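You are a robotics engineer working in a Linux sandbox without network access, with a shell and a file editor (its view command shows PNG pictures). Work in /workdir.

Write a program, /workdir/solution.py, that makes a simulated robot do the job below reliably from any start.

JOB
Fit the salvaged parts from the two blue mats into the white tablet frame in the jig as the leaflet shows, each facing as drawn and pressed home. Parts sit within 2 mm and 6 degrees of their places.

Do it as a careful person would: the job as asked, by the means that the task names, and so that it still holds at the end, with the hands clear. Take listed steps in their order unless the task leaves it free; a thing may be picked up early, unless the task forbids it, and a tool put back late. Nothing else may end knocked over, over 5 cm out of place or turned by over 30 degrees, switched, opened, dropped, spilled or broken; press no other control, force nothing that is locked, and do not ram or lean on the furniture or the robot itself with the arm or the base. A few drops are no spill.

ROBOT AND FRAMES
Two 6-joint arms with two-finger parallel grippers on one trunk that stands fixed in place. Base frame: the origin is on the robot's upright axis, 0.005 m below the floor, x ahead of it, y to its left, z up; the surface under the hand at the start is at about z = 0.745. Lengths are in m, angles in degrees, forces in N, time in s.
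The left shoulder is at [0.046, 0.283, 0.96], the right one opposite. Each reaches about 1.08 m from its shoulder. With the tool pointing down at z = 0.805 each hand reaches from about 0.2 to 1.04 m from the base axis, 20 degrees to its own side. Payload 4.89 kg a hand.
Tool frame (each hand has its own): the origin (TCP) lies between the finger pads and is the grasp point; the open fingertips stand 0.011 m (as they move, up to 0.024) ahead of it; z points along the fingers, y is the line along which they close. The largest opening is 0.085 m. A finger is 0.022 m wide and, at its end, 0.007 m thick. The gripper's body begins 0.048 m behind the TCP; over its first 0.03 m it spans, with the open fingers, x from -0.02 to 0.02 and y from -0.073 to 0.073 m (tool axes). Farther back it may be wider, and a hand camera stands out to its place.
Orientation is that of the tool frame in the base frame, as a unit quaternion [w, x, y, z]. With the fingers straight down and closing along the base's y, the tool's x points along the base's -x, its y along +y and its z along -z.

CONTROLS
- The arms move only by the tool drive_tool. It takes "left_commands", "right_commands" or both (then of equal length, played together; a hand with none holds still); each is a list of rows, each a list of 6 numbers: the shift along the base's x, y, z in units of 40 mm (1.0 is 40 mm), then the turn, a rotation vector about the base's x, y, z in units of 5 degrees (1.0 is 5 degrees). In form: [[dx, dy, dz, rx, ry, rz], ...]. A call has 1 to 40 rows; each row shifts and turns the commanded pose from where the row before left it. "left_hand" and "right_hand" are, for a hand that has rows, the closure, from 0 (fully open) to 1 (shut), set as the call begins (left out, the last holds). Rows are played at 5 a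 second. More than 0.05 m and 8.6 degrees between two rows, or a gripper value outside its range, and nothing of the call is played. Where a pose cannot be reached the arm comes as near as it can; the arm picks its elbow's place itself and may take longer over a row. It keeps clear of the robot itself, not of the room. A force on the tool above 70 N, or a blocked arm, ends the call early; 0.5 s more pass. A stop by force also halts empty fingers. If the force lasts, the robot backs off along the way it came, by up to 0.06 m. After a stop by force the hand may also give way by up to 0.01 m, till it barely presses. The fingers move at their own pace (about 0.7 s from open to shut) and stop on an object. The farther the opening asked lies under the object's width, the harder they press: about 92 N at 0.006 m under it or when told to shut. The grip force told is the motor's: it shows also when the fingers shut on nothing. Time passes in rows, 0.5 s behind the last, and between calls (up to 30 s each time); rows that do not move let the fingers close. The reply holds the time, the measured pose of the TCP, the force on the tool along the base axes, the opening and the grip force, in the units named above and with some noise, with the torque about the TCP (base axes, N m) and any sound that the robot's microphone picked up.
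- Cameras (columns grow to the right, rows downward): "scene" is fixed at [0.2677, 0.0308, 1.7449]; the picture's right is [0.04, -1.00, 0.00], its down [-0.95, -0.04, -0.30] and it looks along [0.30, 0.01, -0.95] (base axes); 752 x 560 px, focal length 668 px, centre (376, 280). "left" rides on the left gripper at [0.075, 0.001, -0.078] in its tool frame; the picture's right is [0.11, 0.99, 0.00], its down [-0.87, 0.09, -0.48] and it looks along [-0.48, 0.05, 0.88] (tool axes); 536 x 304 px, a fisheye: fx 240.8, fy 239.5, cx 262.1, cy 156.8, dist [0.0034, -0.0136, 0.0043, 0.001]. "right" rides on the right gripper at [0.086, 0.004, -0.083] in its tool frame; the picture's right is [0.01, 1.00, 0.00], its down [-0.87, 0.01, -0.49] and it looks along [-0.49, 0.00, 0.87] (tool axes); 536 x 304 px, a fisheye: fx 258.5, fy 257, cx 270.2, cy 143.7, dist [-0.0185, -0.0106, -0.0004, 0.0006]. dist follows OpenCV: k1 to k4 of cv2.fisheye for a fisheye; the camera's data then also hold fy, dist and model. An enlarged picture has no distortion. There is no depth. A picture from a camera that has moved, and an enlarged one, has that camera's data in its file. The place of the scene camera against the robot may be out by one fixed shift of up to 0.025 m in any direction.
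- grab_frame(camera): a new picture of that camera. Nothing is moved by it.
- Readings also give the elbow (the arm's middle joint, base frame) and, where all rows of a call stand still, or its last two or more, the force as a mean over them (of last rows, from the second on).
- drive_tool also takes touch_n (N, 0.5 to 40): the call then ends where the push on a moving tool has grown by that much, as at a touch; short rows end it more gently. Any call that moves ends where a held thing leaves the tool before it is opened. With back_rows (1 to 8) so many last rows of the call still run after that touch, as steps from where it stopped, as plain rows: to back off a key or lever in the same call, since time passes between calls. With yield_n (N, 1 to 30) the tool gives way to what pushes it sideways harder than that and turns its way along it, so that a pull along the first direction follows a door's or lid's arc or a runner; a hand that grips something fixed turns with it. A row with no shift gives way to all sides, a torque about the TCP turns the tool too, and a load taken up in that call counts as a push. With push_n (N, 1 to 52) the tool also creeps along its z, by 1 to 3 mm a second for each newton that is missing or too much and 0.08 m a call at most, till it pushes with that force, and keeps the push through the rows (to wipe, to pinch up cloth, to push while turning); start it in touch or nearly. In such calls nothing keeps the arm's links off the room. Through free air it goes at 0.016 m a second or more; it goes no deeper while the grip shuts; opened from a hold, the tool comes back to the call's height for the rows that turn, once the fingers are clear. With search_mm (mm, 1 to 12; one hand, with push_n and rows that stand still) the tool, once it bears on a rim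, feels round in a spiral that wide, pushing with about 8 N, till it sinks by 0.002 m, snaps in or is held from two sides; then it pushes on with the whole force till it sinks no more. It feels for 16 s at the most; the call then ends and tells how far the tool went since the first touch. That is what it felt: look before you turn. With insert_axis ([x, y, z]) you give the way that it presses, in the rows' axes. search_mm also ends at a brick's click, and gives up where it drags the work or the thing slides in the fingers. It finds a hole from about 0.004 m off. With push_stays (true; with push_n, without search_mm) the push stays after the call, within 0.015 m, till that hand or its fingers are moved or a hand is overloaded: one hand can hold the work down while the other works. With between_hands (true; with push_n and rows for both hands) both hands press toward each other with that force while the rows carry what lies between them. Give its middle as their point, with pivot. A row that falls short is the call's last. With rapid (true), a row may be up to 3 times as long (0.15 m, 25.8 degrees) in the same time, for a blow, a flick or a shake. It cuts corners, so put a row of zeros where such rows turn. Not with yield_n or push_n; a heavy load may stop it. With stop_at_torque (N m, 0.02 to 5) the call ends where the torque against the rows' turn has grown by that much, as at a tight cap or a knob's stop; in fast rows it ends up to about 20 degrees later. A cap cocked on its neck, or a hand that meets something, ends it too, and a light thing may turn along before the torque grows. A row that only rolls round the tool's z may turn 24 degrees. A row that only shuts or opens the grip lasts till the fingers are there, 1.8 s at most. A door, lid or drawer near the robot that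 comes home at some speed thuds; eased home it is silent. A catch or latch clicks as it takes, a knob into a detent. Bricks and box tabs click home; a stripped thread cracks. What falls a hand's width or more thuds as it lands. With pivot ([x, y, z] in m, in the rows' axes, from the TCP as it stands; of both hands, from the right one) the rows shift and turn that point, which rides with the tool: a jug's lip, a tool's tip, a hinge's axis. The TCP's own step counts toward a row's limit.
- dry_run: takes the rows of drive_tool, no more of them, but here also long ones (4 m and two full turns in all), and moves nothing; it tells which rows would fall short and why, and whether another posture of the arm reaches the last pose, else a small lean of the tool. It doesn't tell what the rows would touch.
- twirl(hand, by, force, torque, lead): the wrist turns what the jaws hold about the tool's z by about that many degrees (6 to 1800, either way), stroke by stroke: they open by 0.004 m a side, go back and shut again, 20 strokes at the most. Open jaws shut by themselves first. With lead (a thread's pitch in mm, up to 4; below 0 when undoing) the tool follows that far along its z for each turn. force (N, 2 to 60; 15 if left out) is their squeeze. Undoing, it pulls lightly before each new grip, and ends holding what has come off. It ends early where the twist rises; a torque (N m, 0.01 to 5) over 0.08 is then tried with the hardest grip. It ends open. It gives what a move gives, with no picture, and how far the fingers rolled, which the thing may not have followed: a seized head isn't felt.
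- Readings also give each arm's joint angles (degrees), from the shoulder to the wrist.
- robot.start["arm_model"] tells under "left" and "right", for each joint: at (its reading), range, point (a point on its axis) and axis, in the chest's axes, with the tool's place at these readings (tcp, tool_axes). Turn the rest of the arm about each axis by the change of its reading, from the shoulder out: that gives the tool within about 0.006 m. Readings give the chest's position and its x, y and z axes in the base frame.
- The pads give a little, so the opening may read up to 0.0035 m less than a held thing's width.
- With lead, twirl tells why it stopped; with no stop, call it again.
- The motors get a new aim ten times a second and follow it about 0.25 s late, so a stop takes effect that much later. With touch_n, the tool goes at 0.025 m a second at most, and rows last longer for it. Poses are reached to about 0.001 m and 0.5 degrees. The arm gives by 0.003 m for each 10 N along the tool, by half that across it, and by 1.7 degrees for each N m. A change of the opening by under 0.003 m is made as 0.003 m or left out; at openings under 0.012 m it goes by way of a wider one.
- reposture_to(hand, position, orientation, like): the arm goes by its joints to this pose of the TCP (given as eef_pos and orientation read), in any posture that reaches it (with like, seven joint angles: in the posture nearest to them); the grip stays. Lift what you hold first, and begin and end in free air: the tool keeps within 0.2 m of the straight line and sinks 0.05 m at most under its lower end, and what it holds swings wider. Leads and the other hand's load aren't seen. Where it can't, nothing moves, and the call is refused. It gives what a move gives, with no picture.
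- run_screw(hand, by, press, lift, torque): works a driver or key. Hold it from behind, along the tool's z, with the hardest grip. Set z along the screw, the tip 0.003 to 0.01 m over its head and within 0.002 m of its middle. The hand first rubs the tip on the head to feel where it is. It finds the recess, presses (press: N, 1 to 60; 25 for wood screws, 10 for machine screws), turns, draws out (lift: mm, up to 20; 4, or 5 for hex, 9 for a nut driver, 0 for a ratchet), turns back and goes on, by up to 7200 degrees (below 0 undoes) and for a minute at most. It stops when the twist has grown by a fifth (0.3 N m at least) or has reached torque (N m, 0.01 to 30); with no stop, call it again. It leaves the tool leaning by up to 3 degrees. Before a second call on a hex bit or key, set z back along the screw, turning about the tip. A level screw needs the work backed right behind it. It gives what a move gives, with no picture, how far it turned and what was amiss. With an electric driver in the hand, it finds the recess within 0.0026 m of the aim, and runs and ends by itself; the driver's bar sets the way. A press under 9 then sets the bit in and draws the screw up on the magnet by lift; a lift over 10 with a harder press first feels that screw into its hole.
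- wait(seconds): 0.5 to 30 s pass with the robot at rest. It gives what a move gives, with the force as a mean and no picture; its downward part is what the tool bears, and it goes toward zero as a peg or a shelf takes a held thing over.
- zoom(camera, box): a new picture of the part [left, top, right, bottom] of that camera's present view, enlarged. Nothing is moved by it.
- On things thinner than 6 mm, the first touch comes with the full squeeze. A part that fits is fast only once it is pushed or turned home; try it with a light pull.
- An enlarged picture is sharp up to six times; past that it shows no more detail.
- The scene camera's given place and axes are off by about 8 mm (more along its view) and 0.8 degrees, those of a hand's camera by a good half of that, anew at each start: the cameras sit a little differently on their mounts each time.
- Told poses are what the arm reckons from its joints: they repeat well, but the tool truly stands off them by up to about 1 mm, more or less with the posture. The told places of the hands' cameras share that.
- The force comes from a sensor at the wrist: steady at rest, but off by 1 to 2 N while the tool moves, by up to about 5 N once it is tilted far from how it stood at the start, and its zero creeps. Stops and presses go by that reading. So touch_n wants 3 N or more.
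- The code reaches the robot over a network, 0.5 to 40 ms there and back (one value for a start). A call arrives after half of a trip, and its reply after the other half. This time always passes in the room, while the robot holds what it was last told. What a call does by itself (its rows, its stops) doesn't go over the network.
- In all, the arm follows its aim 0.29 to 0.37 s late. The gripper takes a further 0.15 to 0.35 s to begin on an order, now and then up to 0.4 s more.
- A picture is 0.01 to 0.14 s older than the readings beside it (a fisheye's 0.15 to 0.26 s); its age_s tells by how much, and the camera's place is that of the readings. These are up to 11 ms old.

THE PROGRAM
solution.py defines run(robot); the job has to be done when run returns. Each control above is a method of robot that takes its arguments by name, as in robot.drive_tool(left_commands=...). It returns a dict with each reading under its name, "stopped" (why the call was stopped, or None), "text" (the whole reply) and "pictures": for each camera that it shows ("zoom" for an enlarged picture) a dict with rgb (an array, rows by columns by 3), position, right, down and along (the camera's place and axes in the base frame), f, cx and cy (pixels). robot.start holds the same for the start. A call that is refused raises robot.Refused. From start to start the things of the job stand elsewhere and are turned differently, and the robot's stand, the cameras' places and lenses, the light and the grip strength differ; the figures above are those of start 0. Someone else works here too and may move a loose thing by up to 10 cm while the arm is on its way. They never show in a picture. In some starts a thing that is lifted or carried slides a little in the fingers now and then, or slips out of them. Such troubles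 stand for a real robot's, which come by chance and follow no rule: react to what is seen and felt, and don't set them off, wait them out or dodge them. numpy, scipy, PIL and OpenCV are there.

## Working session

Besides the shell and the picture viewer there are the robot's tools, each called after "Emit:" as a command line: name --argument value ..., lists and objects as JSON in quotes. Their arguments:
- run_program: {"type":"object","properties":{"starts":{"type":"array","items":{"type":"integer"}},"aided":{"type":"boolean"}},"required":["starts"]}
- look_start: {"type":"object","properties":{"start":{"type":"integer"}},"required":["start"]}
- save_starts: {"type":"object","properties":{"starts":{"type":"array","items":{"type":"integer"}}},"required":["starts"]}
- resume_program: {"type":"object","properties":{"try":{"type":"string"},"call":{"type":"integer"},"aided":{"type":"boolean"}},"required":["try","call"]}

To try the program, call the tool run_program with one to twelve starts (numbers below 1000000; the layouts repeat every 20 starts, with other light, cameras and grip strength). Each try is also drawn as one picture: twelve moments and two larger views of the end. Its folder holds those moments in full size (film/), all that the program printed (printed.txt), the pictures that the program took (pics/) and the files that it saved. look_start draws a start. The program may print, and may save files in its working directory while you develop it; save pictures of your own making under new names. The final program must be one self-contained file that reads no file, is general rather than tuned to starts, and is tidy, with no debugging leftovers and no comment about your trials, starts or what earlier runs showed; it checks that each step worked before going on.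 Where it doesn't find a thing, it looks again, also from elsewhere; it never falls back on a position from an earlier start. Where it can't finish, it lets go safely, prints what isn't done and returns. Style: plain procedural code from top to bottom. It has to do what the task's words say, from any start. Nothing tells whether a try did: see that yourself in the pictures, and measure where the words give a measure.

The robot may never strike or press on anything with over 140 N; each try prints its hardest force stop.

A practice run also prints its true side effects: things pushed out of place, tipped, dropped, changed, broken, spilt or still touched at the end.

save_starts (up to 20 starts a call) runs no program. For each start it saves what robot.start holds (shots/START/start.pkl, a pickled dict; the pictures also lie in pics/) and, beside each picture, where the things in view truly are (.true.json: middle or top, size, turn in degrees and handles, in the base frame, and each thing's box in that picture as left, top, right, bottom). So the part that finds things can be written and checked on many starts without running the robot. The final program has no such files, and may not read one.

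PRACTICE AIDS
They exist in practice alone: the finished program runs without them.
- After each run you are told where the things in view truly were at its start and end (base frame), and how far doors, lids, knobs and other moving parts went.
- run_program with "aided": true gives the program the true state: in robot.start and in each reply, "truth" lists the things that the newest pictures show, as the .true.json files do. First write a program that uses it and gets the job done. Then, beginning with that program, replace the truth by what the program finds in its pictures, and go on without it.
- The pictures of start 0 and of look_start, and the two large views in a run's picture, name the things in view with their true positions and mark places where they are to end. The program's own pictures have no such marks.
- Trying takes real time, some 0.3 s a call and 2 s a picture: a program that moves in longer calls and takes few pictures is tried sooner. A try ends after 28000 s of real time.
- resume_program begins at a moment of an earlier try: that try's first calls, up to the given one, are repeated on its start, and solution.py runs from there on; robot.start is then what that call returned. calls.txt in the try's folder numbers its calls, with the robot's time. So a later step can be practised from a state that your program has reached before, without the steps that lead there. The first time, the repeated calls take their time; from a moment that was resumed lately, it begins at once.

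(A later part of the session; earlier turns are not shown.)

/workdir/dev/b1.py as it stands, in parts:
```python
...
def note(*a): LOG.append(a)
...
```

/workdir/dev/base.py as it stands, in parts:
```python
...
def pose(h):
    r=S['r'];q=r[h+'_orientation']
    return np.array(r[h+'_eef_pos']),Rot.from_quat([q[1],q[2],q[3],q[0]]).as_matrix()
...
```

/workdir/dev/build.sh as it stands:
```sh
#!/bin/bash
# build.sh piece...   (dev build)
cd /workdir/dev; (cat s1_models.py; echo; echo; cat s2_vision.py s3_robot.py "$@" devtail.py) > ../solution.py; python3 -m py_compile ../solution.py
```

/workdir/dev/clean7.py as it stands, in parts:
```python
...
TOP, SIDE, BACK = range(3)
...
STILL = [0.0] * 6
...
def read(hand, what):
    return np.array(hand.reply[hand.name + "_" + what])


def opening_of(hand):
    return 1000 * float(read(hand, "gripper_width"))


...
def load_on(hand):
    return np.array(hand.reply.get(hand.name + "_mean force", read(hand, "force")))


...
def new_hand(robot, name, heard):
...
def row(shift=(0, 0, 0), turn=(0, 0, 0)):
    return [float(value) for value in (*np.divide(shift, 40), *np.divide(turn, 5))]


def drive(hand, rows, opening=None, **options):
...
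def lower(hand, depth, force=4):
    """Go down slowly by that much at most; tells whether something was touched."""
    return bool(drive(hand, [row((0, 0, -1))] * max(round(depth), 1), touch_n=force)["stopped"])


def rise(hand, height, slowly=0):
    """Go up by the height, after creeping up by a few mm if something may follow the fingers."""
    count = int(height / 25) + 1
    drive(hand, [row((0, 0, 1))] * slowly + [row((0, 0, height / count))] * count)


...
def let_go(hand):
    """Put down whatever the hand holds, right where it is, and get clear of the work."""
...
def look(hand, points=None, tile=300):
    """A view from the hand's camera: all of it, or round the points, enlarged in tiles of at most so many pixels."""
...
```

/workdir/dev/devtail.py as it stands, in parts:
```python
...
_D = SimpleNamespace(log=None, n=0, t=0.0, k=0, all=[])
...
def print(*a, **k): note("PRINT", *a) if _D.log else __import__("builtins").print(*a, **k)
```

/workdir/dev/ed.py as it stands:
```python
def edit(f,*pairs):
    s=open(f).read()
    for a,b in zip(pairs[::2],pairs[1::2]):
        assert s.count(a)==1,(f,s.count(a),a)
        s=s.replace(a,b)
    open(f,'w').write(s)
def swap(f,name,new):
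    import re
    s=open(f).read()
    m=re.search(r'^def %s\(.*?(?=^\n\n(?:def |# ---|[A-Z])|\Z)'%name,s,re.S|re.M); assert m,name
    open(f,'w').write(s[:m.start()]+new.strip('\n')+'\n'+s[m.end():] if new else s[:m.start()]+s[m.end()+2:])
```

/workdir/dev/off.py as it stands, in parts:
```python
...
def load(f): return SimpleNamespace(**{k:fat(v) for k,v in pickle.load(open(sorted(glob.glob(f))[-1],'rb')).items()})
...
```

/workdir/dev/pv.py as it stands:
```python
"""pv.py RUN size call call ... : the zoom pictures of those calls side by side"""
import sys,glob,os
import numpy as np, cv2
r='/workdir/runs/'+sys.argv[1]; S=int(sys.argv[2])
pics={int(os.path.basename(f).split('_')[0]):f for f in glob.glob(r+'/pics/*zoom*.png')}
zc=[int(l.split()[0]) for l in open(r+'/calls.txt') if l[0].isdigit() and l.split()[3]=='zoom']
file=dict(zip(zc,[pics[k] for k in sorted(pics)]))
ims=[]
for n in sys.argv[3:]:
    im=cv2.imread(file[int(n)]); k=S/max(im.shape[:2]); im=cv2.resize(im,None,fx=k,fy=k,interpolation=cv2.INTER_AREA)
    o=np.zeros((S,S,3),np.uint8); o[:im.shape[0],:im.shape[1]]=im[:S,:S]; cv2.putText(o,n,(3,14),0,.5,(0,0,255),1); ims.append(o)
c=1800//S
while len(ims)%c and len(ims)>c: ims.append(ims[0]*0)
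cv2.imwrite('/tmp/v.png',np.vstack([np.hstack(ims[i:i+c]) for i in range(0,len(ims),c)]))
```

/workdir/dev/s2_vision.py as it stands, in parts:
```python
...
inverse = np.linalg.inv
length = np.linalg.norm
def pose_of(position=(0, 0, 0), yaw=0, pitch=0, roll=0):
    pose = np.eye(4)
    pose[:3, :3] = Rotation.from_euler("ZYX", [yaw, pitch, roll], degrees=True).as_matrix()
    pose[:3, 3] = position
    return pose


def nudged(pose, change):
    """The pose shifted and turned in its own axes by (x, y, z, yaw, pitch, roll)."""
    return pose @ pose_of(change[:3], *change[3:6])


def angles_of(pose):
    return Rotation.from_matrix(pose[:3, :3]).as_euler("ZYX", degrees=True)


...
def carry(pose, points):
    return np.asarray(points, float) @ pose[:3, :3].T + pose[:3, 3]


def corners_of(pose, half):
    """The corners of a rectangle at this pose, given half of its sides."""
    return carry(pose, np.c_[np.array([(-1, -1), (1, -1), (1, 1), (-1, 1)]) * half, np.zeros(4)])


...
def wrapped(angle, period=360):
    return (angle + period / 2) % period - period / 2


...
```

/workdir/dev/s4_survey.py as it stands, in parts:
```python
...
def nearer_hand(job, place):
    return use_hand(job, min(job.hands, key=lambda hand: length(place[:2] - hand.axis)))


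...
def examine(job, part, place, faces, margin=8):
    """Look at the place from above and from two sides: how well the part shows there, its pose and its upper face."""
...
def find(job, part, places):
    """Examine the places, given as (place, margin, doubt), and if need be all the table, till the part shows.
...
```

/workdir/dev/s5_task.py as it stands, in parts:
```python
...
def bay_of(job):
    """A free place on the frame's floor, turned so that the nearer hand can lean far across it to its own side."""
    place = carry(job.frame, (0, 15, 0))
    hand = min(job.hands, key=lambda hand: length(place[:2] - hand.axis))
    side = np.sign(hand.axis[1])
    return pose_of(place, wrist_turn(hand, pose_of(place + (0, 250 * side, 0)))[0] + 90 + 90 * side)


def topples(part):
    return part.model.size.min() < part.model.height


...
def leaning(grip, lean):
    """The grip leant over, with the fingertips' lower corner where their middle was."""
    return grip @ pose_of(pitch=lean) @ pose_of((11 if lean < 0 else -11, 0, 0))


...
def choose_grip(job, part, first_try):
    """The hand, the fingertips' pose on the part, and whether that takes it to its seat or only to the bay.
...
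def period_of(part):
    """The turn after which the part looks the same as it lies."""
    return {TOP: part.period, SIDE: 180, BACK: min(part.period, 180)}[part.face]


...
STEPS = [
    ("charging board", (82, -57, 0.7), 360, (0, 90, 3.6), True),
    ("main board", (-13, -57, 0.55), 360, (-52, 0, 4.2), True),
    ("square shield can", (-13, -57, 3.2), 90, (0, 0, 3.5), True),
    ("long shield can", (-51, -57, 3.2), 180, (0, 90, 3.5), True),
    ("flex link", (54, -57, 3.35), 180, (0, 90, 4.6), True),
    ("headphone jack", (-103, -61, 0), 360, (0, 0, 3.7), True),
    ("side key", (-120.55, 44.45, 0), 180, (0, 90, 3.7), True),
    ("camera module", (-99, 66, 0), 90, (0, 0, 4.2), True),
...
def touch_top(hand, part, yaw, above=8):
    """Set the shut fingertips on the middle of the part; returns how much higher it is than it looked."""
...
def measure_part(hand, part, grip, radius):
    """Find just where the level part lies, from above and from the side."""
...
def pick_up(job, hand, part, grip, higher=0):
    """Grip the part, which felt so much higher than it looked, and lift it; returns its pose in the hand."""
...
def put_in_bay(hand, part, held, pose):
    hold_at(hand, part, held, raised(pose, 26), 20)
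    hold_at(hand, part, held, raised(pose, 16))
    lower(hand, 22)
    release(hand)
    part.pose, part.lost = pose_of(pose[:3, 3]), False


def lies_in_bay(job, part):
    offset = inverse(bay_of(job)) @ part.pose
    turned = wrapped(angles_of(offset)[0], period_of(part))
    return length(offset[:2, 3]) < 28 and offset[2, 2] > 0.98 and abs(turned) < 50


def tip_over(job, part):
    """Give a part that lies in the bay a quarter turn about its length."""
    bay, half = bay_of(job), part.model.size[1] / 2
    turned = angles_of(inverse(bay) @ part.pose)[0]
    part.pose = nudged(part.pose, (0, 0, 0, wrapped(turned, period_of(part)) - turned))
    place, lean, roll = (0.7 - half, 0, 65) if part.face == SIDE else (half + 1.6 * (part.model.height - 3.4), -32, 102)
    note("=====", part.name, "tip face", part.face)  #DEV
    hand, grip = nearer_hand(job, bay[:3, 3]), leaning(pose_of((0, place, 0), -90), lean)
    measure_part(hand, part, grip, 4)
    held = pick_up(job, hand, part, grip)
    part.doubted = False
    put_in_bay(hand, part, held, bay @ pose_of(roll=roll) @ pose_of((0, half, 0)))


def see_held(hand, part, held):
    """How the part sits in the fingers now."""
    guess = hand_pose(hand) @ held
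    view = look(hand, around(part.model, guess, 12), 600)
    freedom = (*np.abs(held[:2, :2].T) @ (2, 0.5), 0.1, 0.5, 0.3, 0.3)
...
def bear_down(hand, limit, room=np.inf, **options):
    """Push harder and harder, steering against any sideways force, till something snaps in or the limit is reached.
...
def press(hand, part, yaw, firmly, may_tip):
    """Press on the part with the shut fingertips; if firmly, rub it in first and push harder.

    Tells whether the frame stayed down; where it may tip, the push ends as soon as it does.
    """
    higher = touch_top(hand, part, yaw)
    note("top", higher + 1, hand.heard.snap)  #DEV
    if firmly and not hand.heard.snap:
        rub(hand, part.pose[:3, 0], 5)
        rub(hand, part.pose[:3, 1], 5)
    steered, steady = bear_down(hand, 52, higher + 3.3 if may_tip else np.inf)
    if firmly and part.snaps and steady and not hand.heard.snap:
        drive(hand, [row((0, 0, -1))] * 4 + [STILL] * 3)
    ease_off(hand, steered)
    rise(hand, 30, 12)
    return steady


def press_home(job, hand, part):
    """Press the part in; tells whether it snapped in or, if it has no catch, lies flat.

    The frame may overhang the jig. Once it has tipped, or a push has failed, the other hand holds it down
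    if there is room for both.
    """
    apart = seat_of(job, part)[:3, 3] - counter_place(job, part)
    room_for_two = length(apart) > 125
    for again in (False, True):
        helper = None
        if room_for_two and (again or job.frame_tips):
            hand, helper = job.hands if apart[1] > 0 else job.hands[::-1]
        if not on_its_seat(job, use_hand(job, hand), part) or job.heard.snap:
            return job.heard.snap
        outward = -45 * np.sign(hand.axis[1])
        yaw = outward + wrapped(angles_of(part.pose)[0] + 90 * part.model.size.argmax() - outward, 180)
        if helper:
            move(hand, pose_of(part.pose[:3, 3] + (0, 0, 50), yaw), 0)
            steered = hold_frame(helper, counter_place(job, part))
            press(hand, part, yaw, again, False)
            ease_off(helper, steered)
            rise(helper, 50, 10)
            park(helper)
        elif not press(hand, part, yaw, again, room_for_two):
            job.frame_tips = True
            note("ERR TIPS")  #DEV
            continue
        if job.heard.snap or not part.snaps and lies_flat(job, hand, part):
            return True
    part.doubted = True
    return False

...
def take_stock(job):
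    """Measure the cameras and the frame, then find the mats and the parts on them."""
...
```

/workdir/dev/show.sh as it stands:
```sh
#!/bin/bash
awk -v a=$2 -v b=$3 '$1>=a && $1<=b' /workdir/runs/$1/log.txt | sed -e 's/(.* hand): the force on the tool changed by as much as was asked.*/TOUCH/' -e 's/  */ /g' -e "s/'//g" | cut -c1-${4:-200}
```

```bash
cd /workdir/dev; ./show.sh 036_start304 1137 1163 130; cd ../runs; python3 - <<'E'
import glob,re
from collections import defaultdict,Counter
D=defaultdict(Counter)
for f in sorted(glob.glob('03[0-6]*/log.txt')+glob.glob('02[5-9]*/log.txt')):
    prev=None
    for l in open(f):
        w=l.split()
        if len(w)>3 and w[2]=='=====' and 'face' in w:
            face=w[w.index('face')+1]
            if prev and prev[0]==w[3]: D[w[3]][prev[1]+'>'+face]+=1
            prev=(w[3],face) if 'tip' in w else None
        if len(w)>3 and w[2]=='ERR' and prev: D[prev[0]][prev[1]+'>err']+=1; prev=None
for k,v in D.items(): print(k,dict(sorted(v.items())))
E
```

```text
1137 2395 . l 16 {left_hand: 0.0} [623.8 72.2 845.6] [-0.1 -1.2 1.3] w 85.1 g 0 
1138 2395 examine 0 0.355 0.200 0 <614.78 79.12 752.59 | 175.34 0.74 -16.34>
1138 2395 examine 1 0.352 -0.050 1 <614.41 82.22 752.60 | -4.54 0.00 0.00>
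1138 2395 examine 2 0.979 0 2 <614.73 78.76 751.17 | -4.60 0.00 0.00>
1138 2395 ===== narrow board tip face 2
1139 2401 . l 20 {left_hand: 0.0} [622.4 124. 823.4] [-0.5 -1.5 1.1] w 85.1 g 0 
1140 2401 see 0.980 <-0.05 -0.15 0.99 | -0.07 0.02 -0.09>
1141 2403 . l 5 [614.3 79.5 791.3] [ 0.3 -1.1 1.4] w 85.1 g 0 
1142 2403 see 0.862 <-0.41 -1.85 -3.00 | 0.18 -0.17 -1.84>
1142 2403 seen <614.96 78.91 751.63 | 175.33 0.00 0.00> moved <-0.22 -0.16 0.46 | -0.07 0.00 0.00>
1143 2405 . l 7 {left_hand: 0.62} [614.2 72.1 795.6] [ 0.3 -0.7 -0.1] w 32.3 g 0 
1144 2406 . l 1 {left_hand: 0.62} [614.2 72.2 795.7] [ 0.1 -0.5 -0.1] w 32.3 g 0 
1145 2411 . l 22 {touch_n: 4} [614. 72.6 777.2] [ 0.3 -1.8 -0.2] w 32.3 g 0 stopped in row 22 TOUCH
1146 2412 . l 2 [614. 72.5 777.1] [-0.4 -0.9 3.6] w 32.3 g 0 
1147 2413 . l 1 {left_hand: 0.74} [614.1 71.8 777.8] [ 1.2 -1.8 5.1] w 25.3 g 18 
1147 2413 grip -0.103 18.1 depth -3.581 [ 1.2 -1.8 5.1] <-8.07 -0.00 -25.00 | 90.00 0.00 32.00>
1148 2416 . l 8 [614.6 72.7 785.2] [ 0.2 -2.4 -0.6] w 25.3 g 18 
1148 2416 load [ 0.36 -1.4 -0.23]
1149 2417 . l 1 [614.4 72.7 799.9] [ 1.4 -1.4 -1.3] w 25.3 g 18 
1150 2420 . l 15 [615.5 113. 784.2] [-0.2 -0.5 3.3] w 25.3 g 18 
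1151 2422 . l 4 [615.3 112.9 774.5] [ 0.5 -0.5 3.1] w 25.3 g 18 
1152 2424 . l 22 {touch_n: 4} [615.5 112.9 770.8] [ 0.2 -0.9 4.5] w 25.3 g 18 stopped in row 7 TOUCH
1153 2425 . l 1 {left_hand: 0.66} [615.5 113. 770.8] [ 0.9 -0.7 3.4] w 29.4 g 0 
1154 2426 . l 5 [615.3 112.4 798.8] [1. 0.1 3.1] w 29.4 g 0 
1155 2428 . l 1 {left_hand: 0.75} [615.4 112.6 798.7] [1. 0.4 3.1] w 21.8 g 0 
1156 2432 . l 16 {left_hand: 0.0} [632.5 80. 875.7] [-0.8 -0.9 0.6] w 84.8 g 0 
1157 2432 frame 0.993 <-0.16 0.19 -0.04 | 0.03 0.01 -0.00>
1158 2433 . l 4 {left_hand: 0.0} [663.8 83.2 835.8] [-1. -1.4 1.1] w 84.8 g 0 
1160 2442 . l 10 {left_hand: 0.0} [630.6 97.9 847. ] [ 0.5 -1. 0.2] w 84.8 g 0 
1162 2446 . l 16 {left_hand: 0.0} [623.8 71.8 847. ] [ 0.6 -0.7 0.4] w 84.8 g 0 
1163 2446 examine 0 0.354 0.200 0 <621.51 72.52 752.50 | 25.71 0.00 0.00>
1163 2446 examine 1 0.341 -0.050 1 <619.86 76.67 757.30 | -154.31 0.00 0.00>
1163 2446 examine 2 0.926 0 2 <621.39 72.72 751.35 | -154.30 0.00 0.00>
1163 2446 ===== narrow board tip face 2
flex {'1>0': 3, '2>1': 3, '2>2': 2}
headphone {'1>0': 6, '1>2': 3, '2>0': 3, '2>1': 2, '2>2': 1}
side {'1>0': 11, '2>0': 2, '2>1': 7, '2>err': 11}
camera {'1>0': 1, '1>2': 1, '2>0': 1, '2>1': 1}
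buzzer {'1>0': 5, '1>2': 1, '1>err': 1, '2>1': 5}
square {'2>0': 1, '2>err': 6}
narrow {'1>0': 1, '2>0': 2, '2>1': 1, '2>2': 17, '2>err': 3}
charging {'2>0': 1}
```

```bash
cd /workdir/dev; cat > x13.py <<'E'

exec(open('/workdir/dev/x13b.py').read()) if False else None
KEY = {"charging board": "teal", "narrow board": "narrow", "square shield can": "square", "long shield can": "long"}
def true_of(job, hand, part, tag, pic=True):
    if pic: look(hand, corners_of(bay_of(job), 25), 600)
    ts = [t for t in _D.truth if KEY.get(part.name, part.name.split()[0]) in t["name"] and "centre" in t]
    if not ts: note("X", tag, "none"); return None
    t = min(ts, key=lambda t: length(np.array(t["centre"]) * 1000 - bay_of(job)[:3, 3]))
    note("X", tag, t["tilt"], carry(inverse(bay_of(job)), np.array(t["centre"]) * 1000))
    return t
def run(robot):
    heard = SimpleNamespace(snap=False)
    job = SimpleNamespace(hands=[new_hand(robot, name, heard) for name in ("left", "right")], heard=heard, parts=[],
                          frame_tips=False, troubles=(RuntimeError, robot.Refused))
    hand = job.hands[0]
    for k in range(8):
        lower(hand, 10)
        drive(hand, [row((0, 0, 2))] * 5 + [STILL] * 3); a = [load_on(hand)[2]]
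        for s in (0.5, 1, 2, 2):
            hand.reply = robot.wait(seconds=s); a.append(load_on(hand)[2])
        note("X force", np.array(a), [k for k in hand.reply if "force" in k] if k == 0 else "")
    take_stock(job)
    global release
    plain = release
    for name in ("narrow board", "side key"):
        part = [p for p in job.parts if p.name == name][0]
        hand, grip, _ = choose_grip(job, part, True)
        measure_part(hand, part, grip, 14); higher = 0
        if not topples(part):
            higher = touch_top(hand, part, angles_of(part.pose @ grip)[0]); rise(hand, 10)
        release = plain
        put_in_bay(hand, part, pick_up(job, hand, part, grip, higher), bay_of(job))
        def release(hand):
            true_of(job, hand, part, " down")
            drive(hand, [STILL], opening_of(hand) + 4)
            true_of(job, hand, part, " open")
            rise(hand, 24, 4)
            true_of(job, hand, part, " up")
        for k in range(7):
            try:
                find(job, part, [(part.pose[:3, 3], 25, 0)])
                true_of(job, hand, part, "%s face %d" % (name, part.face), False)
                if lies_in_bay(job, part): tip_over(job, part)
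                else:
                    face = part.face; hand, grip, _ = choose_grip(job, part, False)
                    put_in_bay(hand, part, pick_up(job, hand, part, grip), bay_of(job))
            except RuntimeError as e:
                note("X ERR", e); let_go(hand)
        release = plain
        find(job, part, [(part.pose[:3, 3], 25, 0)]); hand, grip, _ = choose_grip(job, part, False)
        put_in_bay(hand, part, pick_up(job, hand, part, grip), pose_of((-70, 0, 0)) @ part.pose)
E
./build.sh s4_survey.py s5_task.py x13.py
```

```text
(no output)
```

Emit:
run_program --starts '[304]' --aided true

```text
start 304: the program ran to its end; ended at 1442 s after 694 calls; force stops 0; side effects: none; picture: runs/037_start304/film.png
truly, at the start (base frame, m): flat tablet battery middle [0.616, 0.447, 0.751], turned 113.0 degrees; flat tablet battery middle [0.622, 0.341, 0.751], turned 73.0 degrees; black tablet speaker middle [0.425, 0.433, 0.751], turned 73.0 degrees; black tablet speaker middle [0.694, -0.158, 0.751], turned 1.0 degrees; green main board middle [0.51, 0.379, 0.751], turned 86.0 degrees; teal charging board middle [0.433, 0.38, 0.75], turned -1.0 degrees; long shield can middle [0.622, -0.154, 0.75], turned 84.0 degrees; square shield can middle [0.618, -0.221, 0.75], turned 103.0 degrees; orange flex link middle [0.547, -0.171, 0.75], turned 99.0 degrees; white headphone jack middle [0.477, -0.168, 0.752], turned 86.0 degrees; gold aerial block middle [0.696, -0.259, 0.751], turned -24.0 degrees; camera module middle [0.473, -0.242, 0.752], turned 76.0 degrees; red buzzer motor middle [0.55, -0.26, 0.751], turned 85.0 degrees; narrow blue board middle [0.626, -0.282, 0.75], turned -26.0 degrees; grey side key middle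 [0.436, 0.316, 0.751], turned 119.0 degrees; green parts mat middle [0.59, -0.443, 0.744], turned -99.0 degrees
truly, at the end (base frame, m): flat tablet battery middle [0.616, 0.447, 0.751], turned 113.0 degrees; flat tablet battery middle [0.622, 0.341, 0.751], turned 73.0 degrees; black tablet speaker middle [0.425, 0.433, 0.751], turned 73.0 degrees; black tablet speaker middle [0.694, -0.158, 0.751], turned 1.0 degrees; green main board middle [0.51, 0.379, 0.751], turned 86.0 degrees; teal charging board middle [0.433, 0.38, 0.75], turned -1.0 degrees; long shield can middle [0.622, -0.154, 0.75], turned 84.0 degrees; square shield can middle [0.618, -0.221, 0.75], turned 103.0 degrees; orange flex link middle [0.547, -0.171, 0.75], turned 99.0 degrees; white headphone jack middle [0.477, -0.168, 0.752], turned 86.0 degrees; gold aerial block middle [0.696, -0.259, 0.751], turned -24.0 degrees; camera module middle [0.473, -0.242, 0.752], turned 76.0 degrees; red buzzer motor middle [0.55, -0.26, 0.751], turned 85.0 degrees; narrow blue board middle [0.55, 0.074, 0.754], turned -172.0 degrees; grey side key middle [0.619, 0.073, 0.755], turned 6.0 degrees; white battery middle [0.528, -0.434, 0.751], turned -99.0 degrees
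```

```bash
cd /workdir/runs; grep -E "^[0-9]+ [0-9]+ X|Error" 037_start304/log.txt | awk '{ if ($4=="down"||$4=="open"||$4=="up") {$2="";$3=""; printf " |%s",$0} else {$2="";$3="";printf "\n%s",$0}}' | sed 's/  */ /g'
```

```text
6 force [0.68 0.7 0.71 0.74 0.73] [left_force left_mean force left_grasp_force right_force right_mean force right_grasp_force]
12 force [0.86 0.77 0.78 0.78 0.75]
18 force [-0.75 -0.86 -0.86 -0.83 -0.83]
24 force [0.8 0.66 0.65 0.63 0.66]
30 force [ 0.12 0.02 -0.01 -0.03 0. ]
36 force [1.33 1.28 1.26 1.28 1.32]
42 force [0.83 0.79 0.83 0.83 0.84]
48 force [0.96 0.95 0.95 0.98 1.06]
135 narrow board face 0 0 [-1.05 0.06 1.95] |150 down 102 [-0.14 -1.02 17.95] |152 open 0 [-1.47 7.12 1.95] |154 up 0 [-1.47 7.12 1.95]
160 narrow board face 0 0 [-1.47 7.12 1.95] |175 down 102 [-1.13 -0.93 16.95] |177 open 0 [3.43 5.71 1.95] |179 up 0 [3.43 5.71 1.95]
185 narrow board face 0 0 [3.43 5.71 1.95] |200 down 102 [-0.14 -1.02 18.95] |202 open 0 [-0.22 10.03 1.95] |204 up 0 [-0.22 10.03 1.95]
210 narrow board face 0 0 [-0.22 10.03 1.95] |225 down 101 [-0.14 -1.02 16.95] |227 open 0 [-1.55 6.13 1.95] |229 up 0 [-1.55 6.13 1.95]
235 narrow board face 0 0 [-1.55 6.13 1.95] |250 down 101 [-1.22 -1.93 15.95] |252 open 0 [-1.38 8.12 1.95] |254 up 0 [-1.38 8.12 1.95]
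260 narrow board face 0 0 [-1.38 8.12 1.95] |275 down 101 [-0.22 -2.01 16.95] |277 open 0 [0.69 8.95 1.95] |279 up 0 [0.69 8.95 1.95]
285 narrow board face 0 0 [0.69 8.95 1.95] |300 down 103 [-0.14 -1.02 17.95] |302 open 0 [-2.3 9.2 1.95] |304 up 0 [-2.3 9.2 1.95]
347 side key face 0 0 [-0.14 -1.02 2.95] |362 down 102 [-0.39 -4. 10.95] |364 open 0 [-1.22 10.11 2.95] |366 up 0 [-1.22 10.11 2.95]
694 side key face 0 0 [-1.22 10.11 2.95]
TypeError: non-iterable NoneType object
TypeError: non-iterable NoneType object
```

```bash
cd /workdir/dev; ./show.sh 037_start304 340 694 110 | grep -E "examine" | awk '$4!="-"' | head -24; python3 pv.py 037_start304 300 343 345 347 368 370 372
```

```text
347 719 examine 0 0.781 0 0 <616.81 84.01 752.51 | -175.32 0.00 0.00>
347 719 examine 1 0.210 -0.050 1 <594.08 105.56 773.36 | -86.55 0.00 0.00>
347 719 examine 2 0.868 -1 2 <616.83 84.04 752.41 | -85.35 0.00 0.00>
372 772 examine 0 0.424 0 0 <590.81 106.69 762.22 | -176.56 0.00 0.00>
372 772 examine 1 0.243 -0.050 1 <593.53 105.71 779.42 | -86.53 0.00 0.00>
372 772 examine 2 0.211 -1 2 <594.45 106.64 766.04 | -86.59 0.00 0.00>
383 794 examine 0 0.415 0 0 <512.67 185.82 771.40 | -177.37 0.00 0.00>
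383 794 examine 1 0.442 -0.050 1 <508.41 184.16 751.84 | -86.53 10.56 9.57>
383 794 examine 2 0.393 -1 2 <512.87 189.37 749.39 | -86.73 0.00 0.00>
394 817 examine 0 0.537 0 0 <641.67 201.15 758.87 | -86.92 0.00 0.00>
394 817 examine 1 0.536 -0.050 1 <640.89 200.90 752.29 | -179.29 8.51 3.44>
394 817 examine 2 0.631 -1 2 <640.35 200.86 750.36 | -176.54 0.00 0.00>
406 843 examine 0 0.377 0 0 <534.84 -56.27 764.63 | -86.70 0.00 0.00>
406 843 examine 1 0.433 -0.050 1 <512.83 -55.21 747.35 | -86.97 0.00 0.00>
406 843 examine 2 0.434 -1 2 <512.23 -55.20 746.22 | -86.98 0.00 0.00>
418 869 examine 0 0.574 0 0 <640.66 201.49 753.08 | -86.55 0.00 0.00>
418 869 examine 1 0.556 -0.050 1 <640.52 201.38 750.51 | -176.06 0.00 0.00>
418 869 examine 2 0.553 -1 2 <640.68 201.43 753.08 | -176.56 0.00 0.00>
436 907 examine 0 0.302 0 0 <516.73 205.56 743.11 | -86.51 0.00 0.00>
436 907 examine 1 0.388 -0.050 1 <514.93 203.80 747.11 | -176.47 0.00 0.00>
436 907 examine 2 0.428 -1 2 <514.40 203.66 749.16 | -176.60 0.00 0.00>
448 934 examine 0 0.276 0 0 <520.18 -412.18 748.08 | -98.59 0.00 0.00>
448 934 examine 1 -0.073 -0.050 1 <521.11 -400.35 749.70 | -8.49 0.00 0.00>
448 934 examine 2 0.314 -1 2 <520.23 -412.16 748.09 | -8.60 0.00 0.00>
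```

View /tmp/v.png

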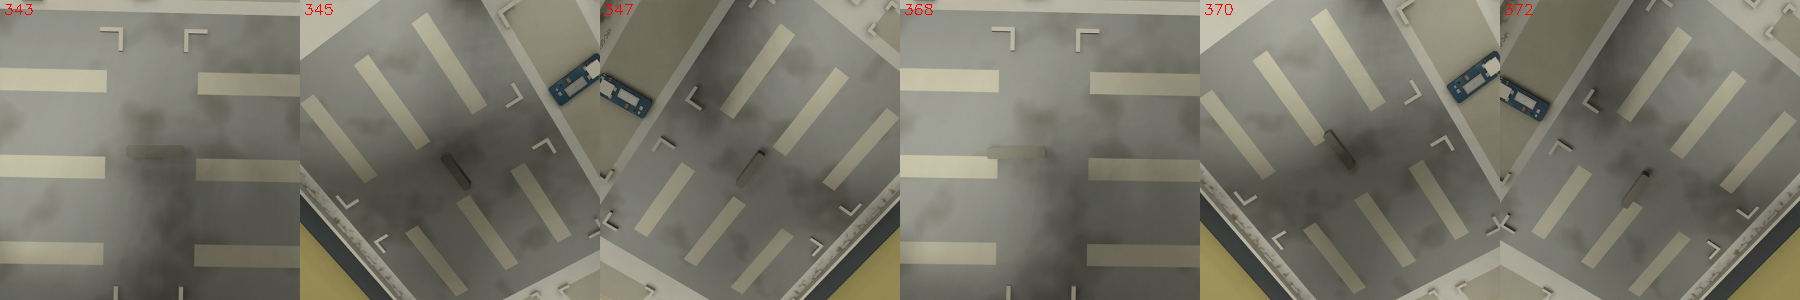

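```bash
cd /workdir; python3 - <<'E'
import json,glob
for s in range(20):
    T={}
    for f in glob.glob('shots/%d/pics/*.true.json'%s)+glob.glob('shots/%d/*.true.json'%s):
        j=json.load(open(f)); j=j if isinstance(j,list) else j.get('things',j)
        for t in j:
            if 'centre' in t: T[(t['name'],tuple(t['centre']))]=t
    fl=[t for t in T.values() if 'flex' in t['name']]
    if not fl: print(s,'-'); continue
    t=fl[0]; mats=sorted([m for m in T.values() if m['name']=='blue parts mat'],key=lambda m:abs(m['centre'][1]-t['centre'][1]))
    if s==0: print(t)
    k=[k for k in t if 'turn' in k or 'yaw' in k][0]
    print(s,'tilt',t.get('tilt'),'twist',(t[k]-mats[0][k]+90)%180-90 if mats else None,[(o['name'][:14],o['tilt']) for o in T.values() if o.get('tilt') and o is not t and o['size'][0]<0.13 and o['size'][2]<0.008][:4])
E
```

```text
{'name': 'orange flex link', 'centre': [0.567, -0.257, 0.758], 'size': [0.039, 0.012, 0.003], 'yaw': -81.0, 'tilt': 0, 'foot_top_z': [0.757, 0.76], 'box': [10, 35, 25, 50]}
0 tilt 0 twist 14.0 []
1 tilt 0 twist -30.0 []
2 tilt 3 twist None []
3 tilt 0 twist None []
4 tilt 3 twist None []
5 tilt 4 twist None []
6 tilt 3 twist 2.0 []
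7 tilt 0 twist None []
8 tilt 0 twist None []
9 tilt 3 twist -2.0 []
10 tilt 0 twist -12.0 []
11 tilt 6 twist -19.0 []
12 tilt 4 twist -5.0 []
13 tilt 0 twist -15.0 []
14 tilt 3 twist 15.0 []
15 tilt 0 twist 6.0 []
16 tilt 3 twist 59.0 []
17 tilt 0 twist 5.0 []
18 tilt 0 twist 31.0 []
19 tilt 0 twist 5.0 []
```

```bash
cd /workdir/runs; for d in 031* 032* 034*; do python3 ../dev/sm.py $d | grep -E "^ *[0-9]+ [a-z]+ +[lr] .*(MISS|STUCK|GONE|REACH)" | cut -c1-70 | sed "s/^/${d#*start} /"; done; python3 ../dev/sm.py 03[124]* | grep -E "^ *[0-9]+ square" | awk '{print $4,$5}' | tr '\n' ';'; awk '$4=="zoom"{printf "%s ",$1}' 035_start319/calls.txt | cut -c130-330; echo; awk '$4=="zoom"{printf "%s ",$1}' 035_start312/calls.txt | cut -c130-330
```

```text
232  630 batter l g0/-8.4 w-7.0 MISS e
239  772 speake r g20/4.1 MISS e
247  142 square l g0/0.4 w-6.8 MISS e
247  668 batter r GONE e
249   69 chargi l g18/2.3 MISS e
259  745 batter l g0/-6.6 w-7.0 MISS e
252  745 batter l g0/-8.2 w-6.8 MISS e
272  717 batter l g0/-8.9 w-7.3 MISS e
287  456 aerial l GONE e
g24/2.5 L1.8;g21/3.8 L1.6;g16/3.4 L1.6;g17/3.1 L1.1;g17/2.9 h0.6(0.1,0.2);g22/3.2 L1.6;t1.6 g20/2.7;g21/3.5 L2.1;g18/2.5 L2.4;g24/2.4 L0.6;g19/2.9 L1.4;g0/0.4 w-6.8;g17/2.7 h1.0(1.2,-0.5);g18/2.5 L1.1;g22/2.8 L1.2;g29/3.0 L1.4;g23/2.3 L1.3;g18/2.9 L1.1;g20/2.5 L1.1;g18/2.5 L0.4;g24/2.9 L0.6;g18/2.6 L1.0;g18/2.9 L1.8;g16/2.5 L1.6;g26/2.7 L1.6;g21/3.0 SLIP;g25/3.1 L1.8;g17/2.2 L0.9;3 135 137 150 153 155 157 165 167 168 175 176 185 186 188 190 202 204 205 212 213 221 222 247 248 250 252 264 266 267 275 276 297 298 300 302 314 316 317 324 325 346 347 349 351 359 361 369 370 372 373

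31 146 147 149 151 163 165 167 169 178 180 181 188 189 198 199 201 203 215 217 218 225 226 236 237 239 241 253 255 256 263 264 273 274 275 276 278 280 292 294 295 302 303 306 307 309 311 319 321 331 33
```

```bash
cd /workdir/dev; awk '$4=="zoom" && $1>95 && $1<175{printf "%s ",$1}' ../runs/035_start312/calls.txt; python3 pv.py 035_start319 300 135 137 153 155 168 176; cp /tmp/v.png /tmp/a.png;  python3 pv.py 035_start319 300 188 190 205 213 212 $(awk '$4=="zoom"{n=$1}END{print n-1}' ../runs/035_start319/calls.txt); cp /tmp/v.png /tmp/b.png; python3 pv.py 035_start312 300 149 151 165 167 181 189; python3 -c "
import cv2,numpy as np
cv2.imwrite('/tmp/v.png',np.vstack([cv2.imread('/tmp/%s.png'%n) for n in 'abv']))"
```

```text
103 104 106 108 120 122 123 130 131 146 147 149 151 163 165 167 169 
```

View /tmp/v.png

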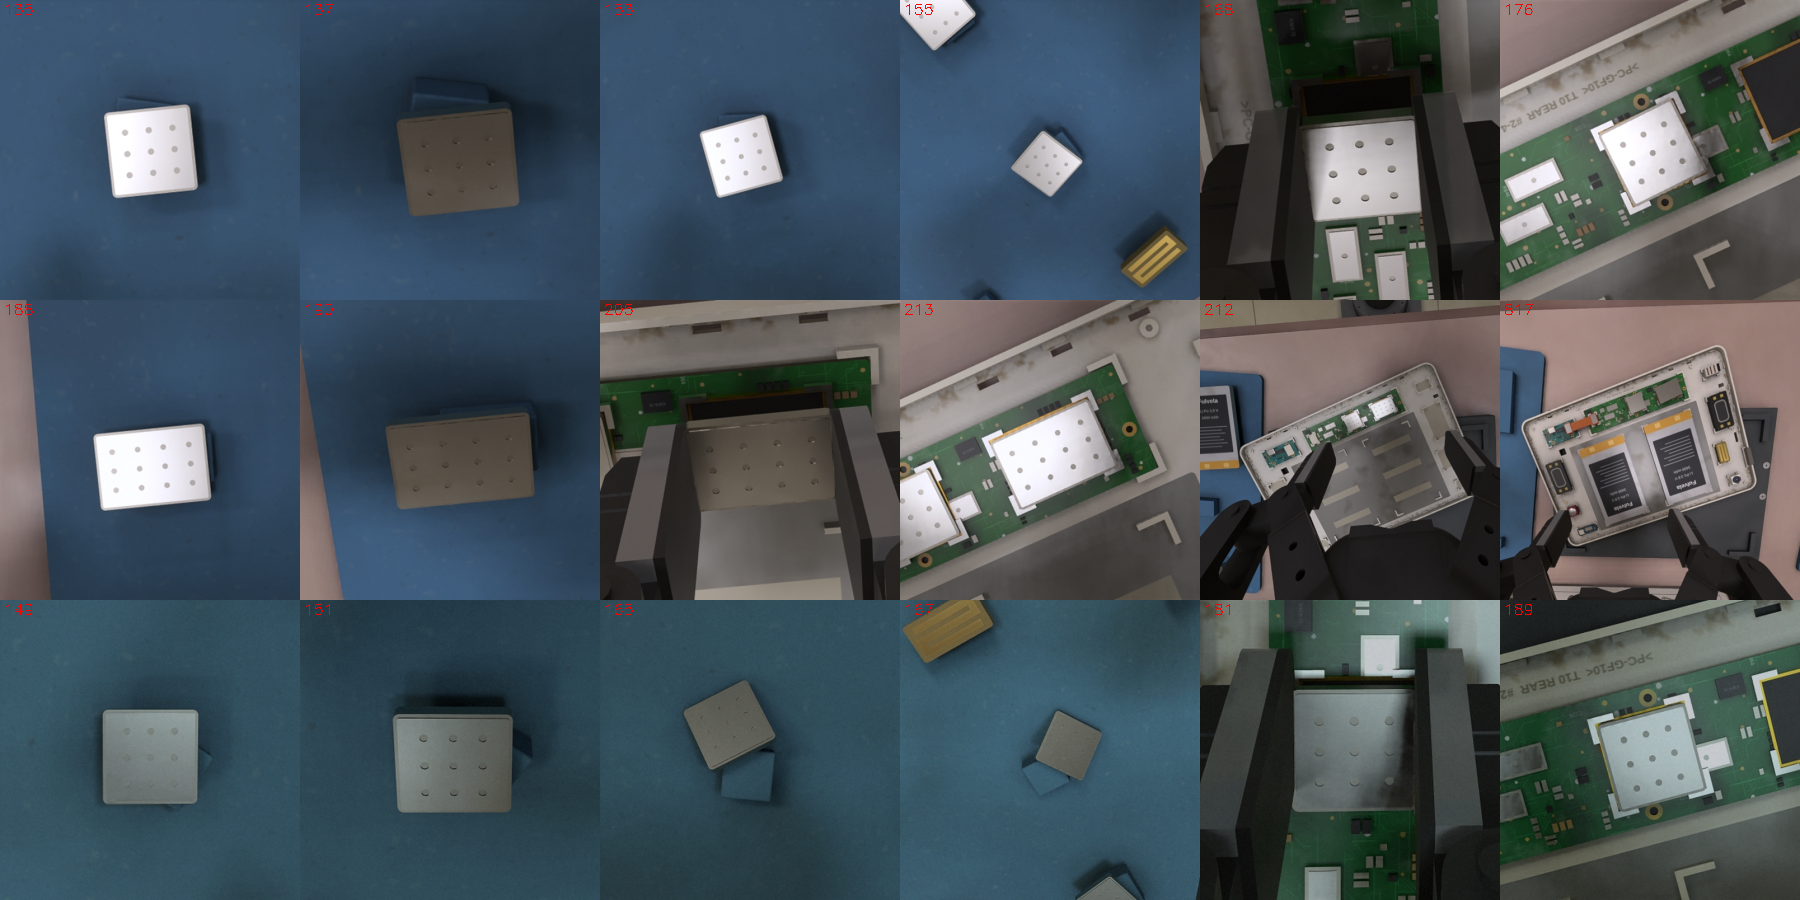

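```bash
cd /workdir/dev; ./show.sh 032_start247 143 157 130; echo; ./show.sh 032_start249 76 84 130; awk '$1>=137 && $1<=150{printf "%s:%s ",$1,$2}' ../runs/035_start319/calls.txt; echo; awk '$1>=151 && $1<=163{printf "%s:%s ",$1,$2}' ../runs/035_start312/calls.txt
```

```text
143 262 . l 13 {left_hand: 0.0} [557.3 327.4 815.2] [ 1.1 -0.1 0.4] w 85.1 g 0 
144 262 see 0.973 <0.04 -0.07 0.87 | 179.99 0.01 -0.00>
145 265 . l 5 [559.8 373.6 782.3] [ 0.2 -0.5 0.2] w 85.1 g 0 
146 265 see 0.979 <-0.21 -0.15 -0.55 | -0.01 0.01 0.05>
146 265 seen <560.74 373.69 742.50 | -85.50 0.00 0.00> moved <0.06 -0.13 0.01 | -0.01 0.00 0.00>
147 267 . l 3 {left_hand: 1.0} [561.4 373.4 776.9] [ 0.6 -1.1 0.4] w 0.0 g 24 
148 268 . l 1 {left_hand: 1.0} [561.4 373.4 776.9] [ 0.7 -1. 0.7] w 0.0 g 25 
149 270 . l 14 {touch_n: 4} [560.7 373.1 769.7] [ 0.1 -0.5 0.3] w 0.0 g 24 stopped in row 11 TOUCH
149 270 touched 0.877
150 271 . l 1 [560.6 373.2 778.7] [ 0. -0.8 0. ] w 0.0 g 24 
151 272 . l 3 {left_hand: 0.7} [561.6 373.6 784.9] [ 0.2 -0.7 0. ] w 24.9 g 0 
152 273 . l 1 {left_hand: 0.7} [561.6 373.6 784.9] [ 0.2 -0.6 0. ] w 24.9 g 0 
153 277 . l 18 {touch_n: 4} [561.1 373.4 767.1] [ 0.1 -0.9 0.6] w 24.9 g 0 
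154 279 . l 1 {left_hand: 0.82} [561. 373.4 769.4] [ 0.6 -0.5 0.3] w 15.7 g 0 stopped in row 1 (left hand): the held thing left th
155 281 . l 1 {left_hand: 0.87} [561.1 373.4 769.6] [ 0.9 -0.5 1.1] w 11.5 g 0 
155 281 grip -6.777 0.4 depth 0.416 [ 0.9 -0.5 1.1] <-0.32 -0.00 -24.16 | 0.00 0.00 0.00>
155 281 PRINT Trying again: the fingers did not get the square shield can.
155 281 ERR the fingers did not get the square shield can
156 282 . l 3 [561.1 373.1 839. ] [ 0.5 -0.7 -0.6] w 11.5 g 0 
157 285 . l 13 {left_hand: 0.0} [639.2 109.4 868.2] [-0.3 0.1 0.6] w 84.8 g 0 

76 189 . l 14 {touch_n: 4} [425.8 388.9 782.4] [ 0.4 -0.6 1.1] w 0.0 g 28 stopped in row 11 TOUCH
76 189 touched -0.670
77 190 . l 1 [425. 388.8 792.6] [-0.3 -0.5 -0.5] w 0.0 g 29 
78 191 . l 3 {left_hand: 0.45} [426.7 388.7 795.9] [ 1.1 -0.4 -0.5] w 46.8 g 0 
79 192 . l 1 {left_hand: 0.45} [426.7 388.7 795.9] [ 0.9 -0.4 -0.6] w 46.8 g 0 
80 196 . l 18 {touch_n: 4} [426.5 389.2 778.6] [-0.1 -0.6 0.1] w 46.8 g 0 
81 198 . l 1 {left_hand: 0.57} [426.5 389.2 778.6] [-0.6 -0.6 1.6] w 40.2 g 18 
81 198 grip 0.509 18.0 depth 2.349 [-0.6 -0.6 1.6] <0.39 -0.00 -22.33 | -90.00 0.00 0.00>
82 198 . l 8 [426.5 389. 779.5] [ 0.5 -0.2 0. ] w 34.3 g 0 stopped in row 1 (left hand): the held thing left the tool; the command
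82 198 load [-0.37 0.22 0.76]
82 198 PRINT Trying again: the fingers did not get the charging board.
82 198 ERR the fingers did not get the charging board
83 199 . l 3 [426. 388.8 838.1] [ 0.1 -0.3 0. ] w 37.1 g 0 
84 202 . l 12 {left_hand: 0.0} [576.5 43.6 877.2] [ 0.2 -0.2 -0.8] w 85.0 g 0 
137:254.6 138:256.5 139:257.4 140:260.0 141:260.9 142:262.1 143:262.9 144:266.9 145:268.1 146:269.5 147:270.8 148:273.6 149:277.4 150:277.4 
151:269.2 152:271.4 153:272.2 154:275.0 155:275.8 156:277.0 157:277.8 158:281.9 159:283.1 160:284.1 161:285.3 162:288.1 163:288.2 
```

```bash
cd /workdir/runs; python3 - <<'E'
import glob,re
import numpy as np
from collections import defaultdict
D=defaultdict(list)
for f in sorted(glob.glob('03[0-6]*/log.txt')):
    name=None; first=False; Z=[]
    for l in open(f):
        w=l.split()
        if len(w)<4: continue
        if w[2]=='=====': name=w[3]; first=False
        if w[2]=='touched': first=True; Z=[]
        if w[2]=='.': Z.append(float(re.findall(r'\[([-\d. ]*)\]',l)[0].split()[2]))
        if w[2]=='grip' and first and float(w[6])>0: D[name].append((float(w[6]),Z[4]-Z[3],float(w[3]),f[:3])); first=False
for k,v in D.items():
    a=np.array([x[:3] for x in v]); print(k,len(v),'depth',np.percentile(a[:,0],[0,10,50,90,100]).round(1),'rise',np.percentile(a[:,1],[0,50,90,100]).round(1),'w',np.percentile(a[:,2],[0,50,90,100]).round(1))
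print([(x[0],x[3]) for x in D['square']])
E
grep -h "square shield can\", (" ../dev/old*/s5_task.py
```

```text
charging 31 depth [2.3 3.1 3.5 3.9 4.1] rise [0.  0.1 0.1 0.1] w [-0.3 -0.1  0.2  0.5]
main 31 depth [3.1 3.2 3.8 4.5 5.2] rise [-0.1  0.   0.4  1.2] w [-0.2  0.1  0.2  0.5]
square 31 depth [0.4 2.4 2.8 3.4 3.8] rise [0.  0.5 1.1 2.3] w [-6.8 -0.   0.1  0.2]
long 31 depth [2.4 2.6 2.8 3.9 4.4] rise [0.  0.3 1.1 1.4] w [-0.4 -0.1  0.2  0.3]
flex 31 depth [3.6 4.  4.6 5.  5.4] rise [-0.9  0.   0.2  0.5] w [-0.2 -0.   0.2  0.3]
headphone 30 depth [2.8 3.2 3.5 4.1 4.5] rise [-0.7  0.   0.1  0.2] w [-0.2 -0.1  0.1  0.3]
camera 30 depth [3.  3.3 4.2 4.6 4.7] rise [-0.1  0.   0.1  0.2] w [0.2 0.4 0.5 0.6]
aerial 28 depth [2.5 2.7 3.4 4.  4.2] rise [0.  0.  0.1 0.4] w [-0.3 -0.1  0.2  0.3]
buzzer 29 depth [3.2 3.5 4.2 4.4 4.6] rise [-0.1  0.   0.1  0.1] w [-0.2 -0.1  0.   0.4]
narrow 29 depth [2.8 3.  3.7 4.1 4.4] rise [0.  0.  0.1 0.5] w [-0.3 -0.1  0.1  0.3]
speaker 59 depth [2.9 3.3 3.8 4.5 4.9] rise [-0.9  0.   0.1  0.4] w [-0.2 -0.1  0.2  0.4]
battery 55 depth [2.4 3.1 3.6 4.2 4.3] rise [0.  0.1 0.2 0.4] w [-0.4 -0.   0.2  0.2]
[(3.446, '030'), (2.55, '031'), (3.823, '031'), (3.437, '031'), (3.137, '031'), (2.929, '031'), (3.237, '031'), (2.665, '031'), (3.54, '031'), (2.465, '031'), (2.426, '031'), (2.928, '032'), (0.416, '032'), (2.74, '032'), (2.526, '032'), (2.812, '032'), (3.023, '032'), (2.324, '032'), (2.923, '032'), (2.515, '032'), (2.526, '032'), (2.926, '034'), (2.629, '034'), (2.925, '034'), (2.526, '034'), (2.726, '034'), (3.026, '034'), (3.112, '034'), (2.224, '034'), (3.345, '036'), (2.547, '036')]
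    ("square shield can", (-13, -57, 3.2), 90, (0, 0, 3.5), True),
    ("square shield can", (-13, -57, 3.2), 90, (0, 0, 3.5), True),
    ("square shield can", (-13, -57, 3.2), 90, (0, 0, 3.5), True),
    ("square shield can", (-13, -57, 3.2), 90, (0, 0, 3.5), True),
    ("square shield can", (-13, -57, 3.2), 90, (0, 0, 3.5), True),
```

```bash
cd /workdir/dev; mkdir -p old7; cp s[1-5]_*.py old7/; python3 - <<'E'
from ed import *
swap('s5_task.py','tip_over','''
def tip_over(job, part):
    """Give a part that lies in the bay a quarter turn: grip its ends with the hand laid low, and right the hand.

    The farther the part sticks out of the fingertips, the farther they can turn with its edge still on the floor.
    """
    bay, half = bay_of(job), part.model.size[1] / 2
    turned = angles_of(inverse(bay) @ part.pose)[0]
    part.pose = nudged(part.pose, (0, 0, 0, wrapped(turned, period_of(part)) - turned))
    sticks_out = 0.7 if part.face == SIDE else 2 * half - 2.5
    roll = 70 + np.degrees(np.arcsin(min(sticks_out / 22, 0.55)))
    note("=====", part.name, "tip face", part.face)  #DEV
    hand, grip = nearer_hand(job, bay[:3, 3]), leaning(pose_of((0, half - sticks_out, 0), -90), 70)
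    measure_part(hand, part, grip, 4)
    held = pick_up(job, hand, part, grip)
    part.doubted = False
    put_in_bay(hand, part, held, bay @ pose_of(roll=-roll) @ pose_of((0, -half, 0)))
''')
edit('s5_task.py',
"    steered, steady = bear_down(hand, 52, higher + 3.3 if may_tip else np.inf)",
"    steered, steady = bear_down(hand, 26 if topples(part) else 52, higher + 3.3 if may_tip else np.inf)",
"""        helper = None
        if room_for_two""","""        helper, firmly = None, again and not topples(part)
        if room_for_two""",
"press(hand, part, yaw, again, False)","press(hand, part, yaw, firmly, False)",
"press(hand, part, yaw, again, room_for_two)","press(hand, part, yaw, firmly, room_for_two)")
E
cat > x13.py <<'E'

KEY = {"charging board": "teal", "narrow board": "narrow", "square shield can": "square", "long shield can": "long"}
def true_of(job, hand, part, tag, pic=True):
    if pic: look(hand, corners_of(bay_of(job), 25), 600)
    ts = [t for t in _D.truth if KEY.get(part.name, part.name.split()[0]) in t["name"] and "centre" in t]
    if not ts: note("X", tag, "none"); return None
    t = min(ts, key=lambda t: length(np.array(t["centre"]) * 1000 - bay_of(job)[:3, 3]))
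    note("X", tag, t["tilt"], np.rint(carry(inverse(bay_of(job)), np.array(t["centre"]) * 1000)))
    return t
def near_find(job, part):
    q, part.pose, part.face = examine(job, part, part.pose[:3, 3], range(3), 14)
    part.model, part.lost = part.faces[part.face], False
    return q
def run(robot):
    heard = SimpleNamespace(snap=False)
    job = SimpleNamespace(hands=[new_hand(robot, name, heard) for name in ("left", "right")], heard=heard, parts=[],
                          frame_tips=False, troubles=(RuntimeError, robot.Refused))
    take_stock(job)
    global release
    plain = release
    for name in NAMES[int(job.frame[1, 3] > 0)]:
        part = [p for p in job.parts if p.name == name][0]
        hand, grip, _ = choose_grip(job, part, True)
        measure_part(hand, part, grip, 14); higher = 0
        if not topples(part):
            higher = touch_top(hand, part, angles_of(part.pose @ grip)[0]); rise(hand, 10)
        release = plain
        swapped = part.model.size[1] > part.model.size[0]
        put_in_bay(hand, part, pick_up(job, hand, part, grip, higher), nudged(bay_of(job), (0, 0, 0, 90 * swapped)))
        def release(hand):
            true_of(job, hand, part, " down"); plain(hand)
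        for k in range(6):
            try:
                part.doubted = True
                q = near_find(job, part)
                true_of(job, hand, part, "%s q %.2f face %d" % (name[:6], q, part.face), False)
                if k == 5: break
                if part.face == TOP: part.face = BACK; part.model = part.faces[BACK]; part.pose = nudged(part.pose, (0, 0, 0, 90 * swapped))
                if lies_in_bay(job, part): tip_over(job, part)
                else:
                    hand, grip, _ = choose_grip(job, part, False)
                    put_in_bay(hand, part, pick_up(job, hand, part, grip), bay_of(job))
            except RuntimeError as e:
                note("X ERR", e); let_go(hand)
        release = plain
        try:
            hand, grip, _ = choose_grip(job, part, False)
            put_in_bay(hand, part, pick_up(job, hand, part, grip), pose_of(part.home[:3, 3] + (25, 25, -3), angles_of(part.pose)[0]))
        except (RuntimeError, TypeError) as e:
            note("X ERR", e); let_go(hand)
_measure = measure_part
def measure_part(hand, part, grip, radius):
    try: _measure(hand, part, grip, radius)
    except RuntimeError as e: note("X nomeasure")
NAMES = [("flex link", "square shield can", "aerial block", "buzzer motor"), ("narrow board", "side key", "camera module", "headphone jack")]
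E
./build.sh s4_survey.py s5_task.py x13.py; cat > xs.sh <<'E'
#!/bin/bash
for d in "$@"; do grep -E "^[0-9]+ [0-9]+ (X|grip)|Error" /workdir/runs/$d/log.txt | awk '{ if ($3=="grip") printf " g%.0f",$5; else if ($4=="down"||$4=="nomeasure"||$4=="ERR") {$1="";$2="";$3=""; printf " |%s",$0} else {$2="";$3="";printf "\n%s",$0}}' | sed -e 's/  */ /g' -e 's/\. / /g' -e 's/\.\]/]/g'; done
E
chmod +x xs.sh
```

```text
(no output)
```

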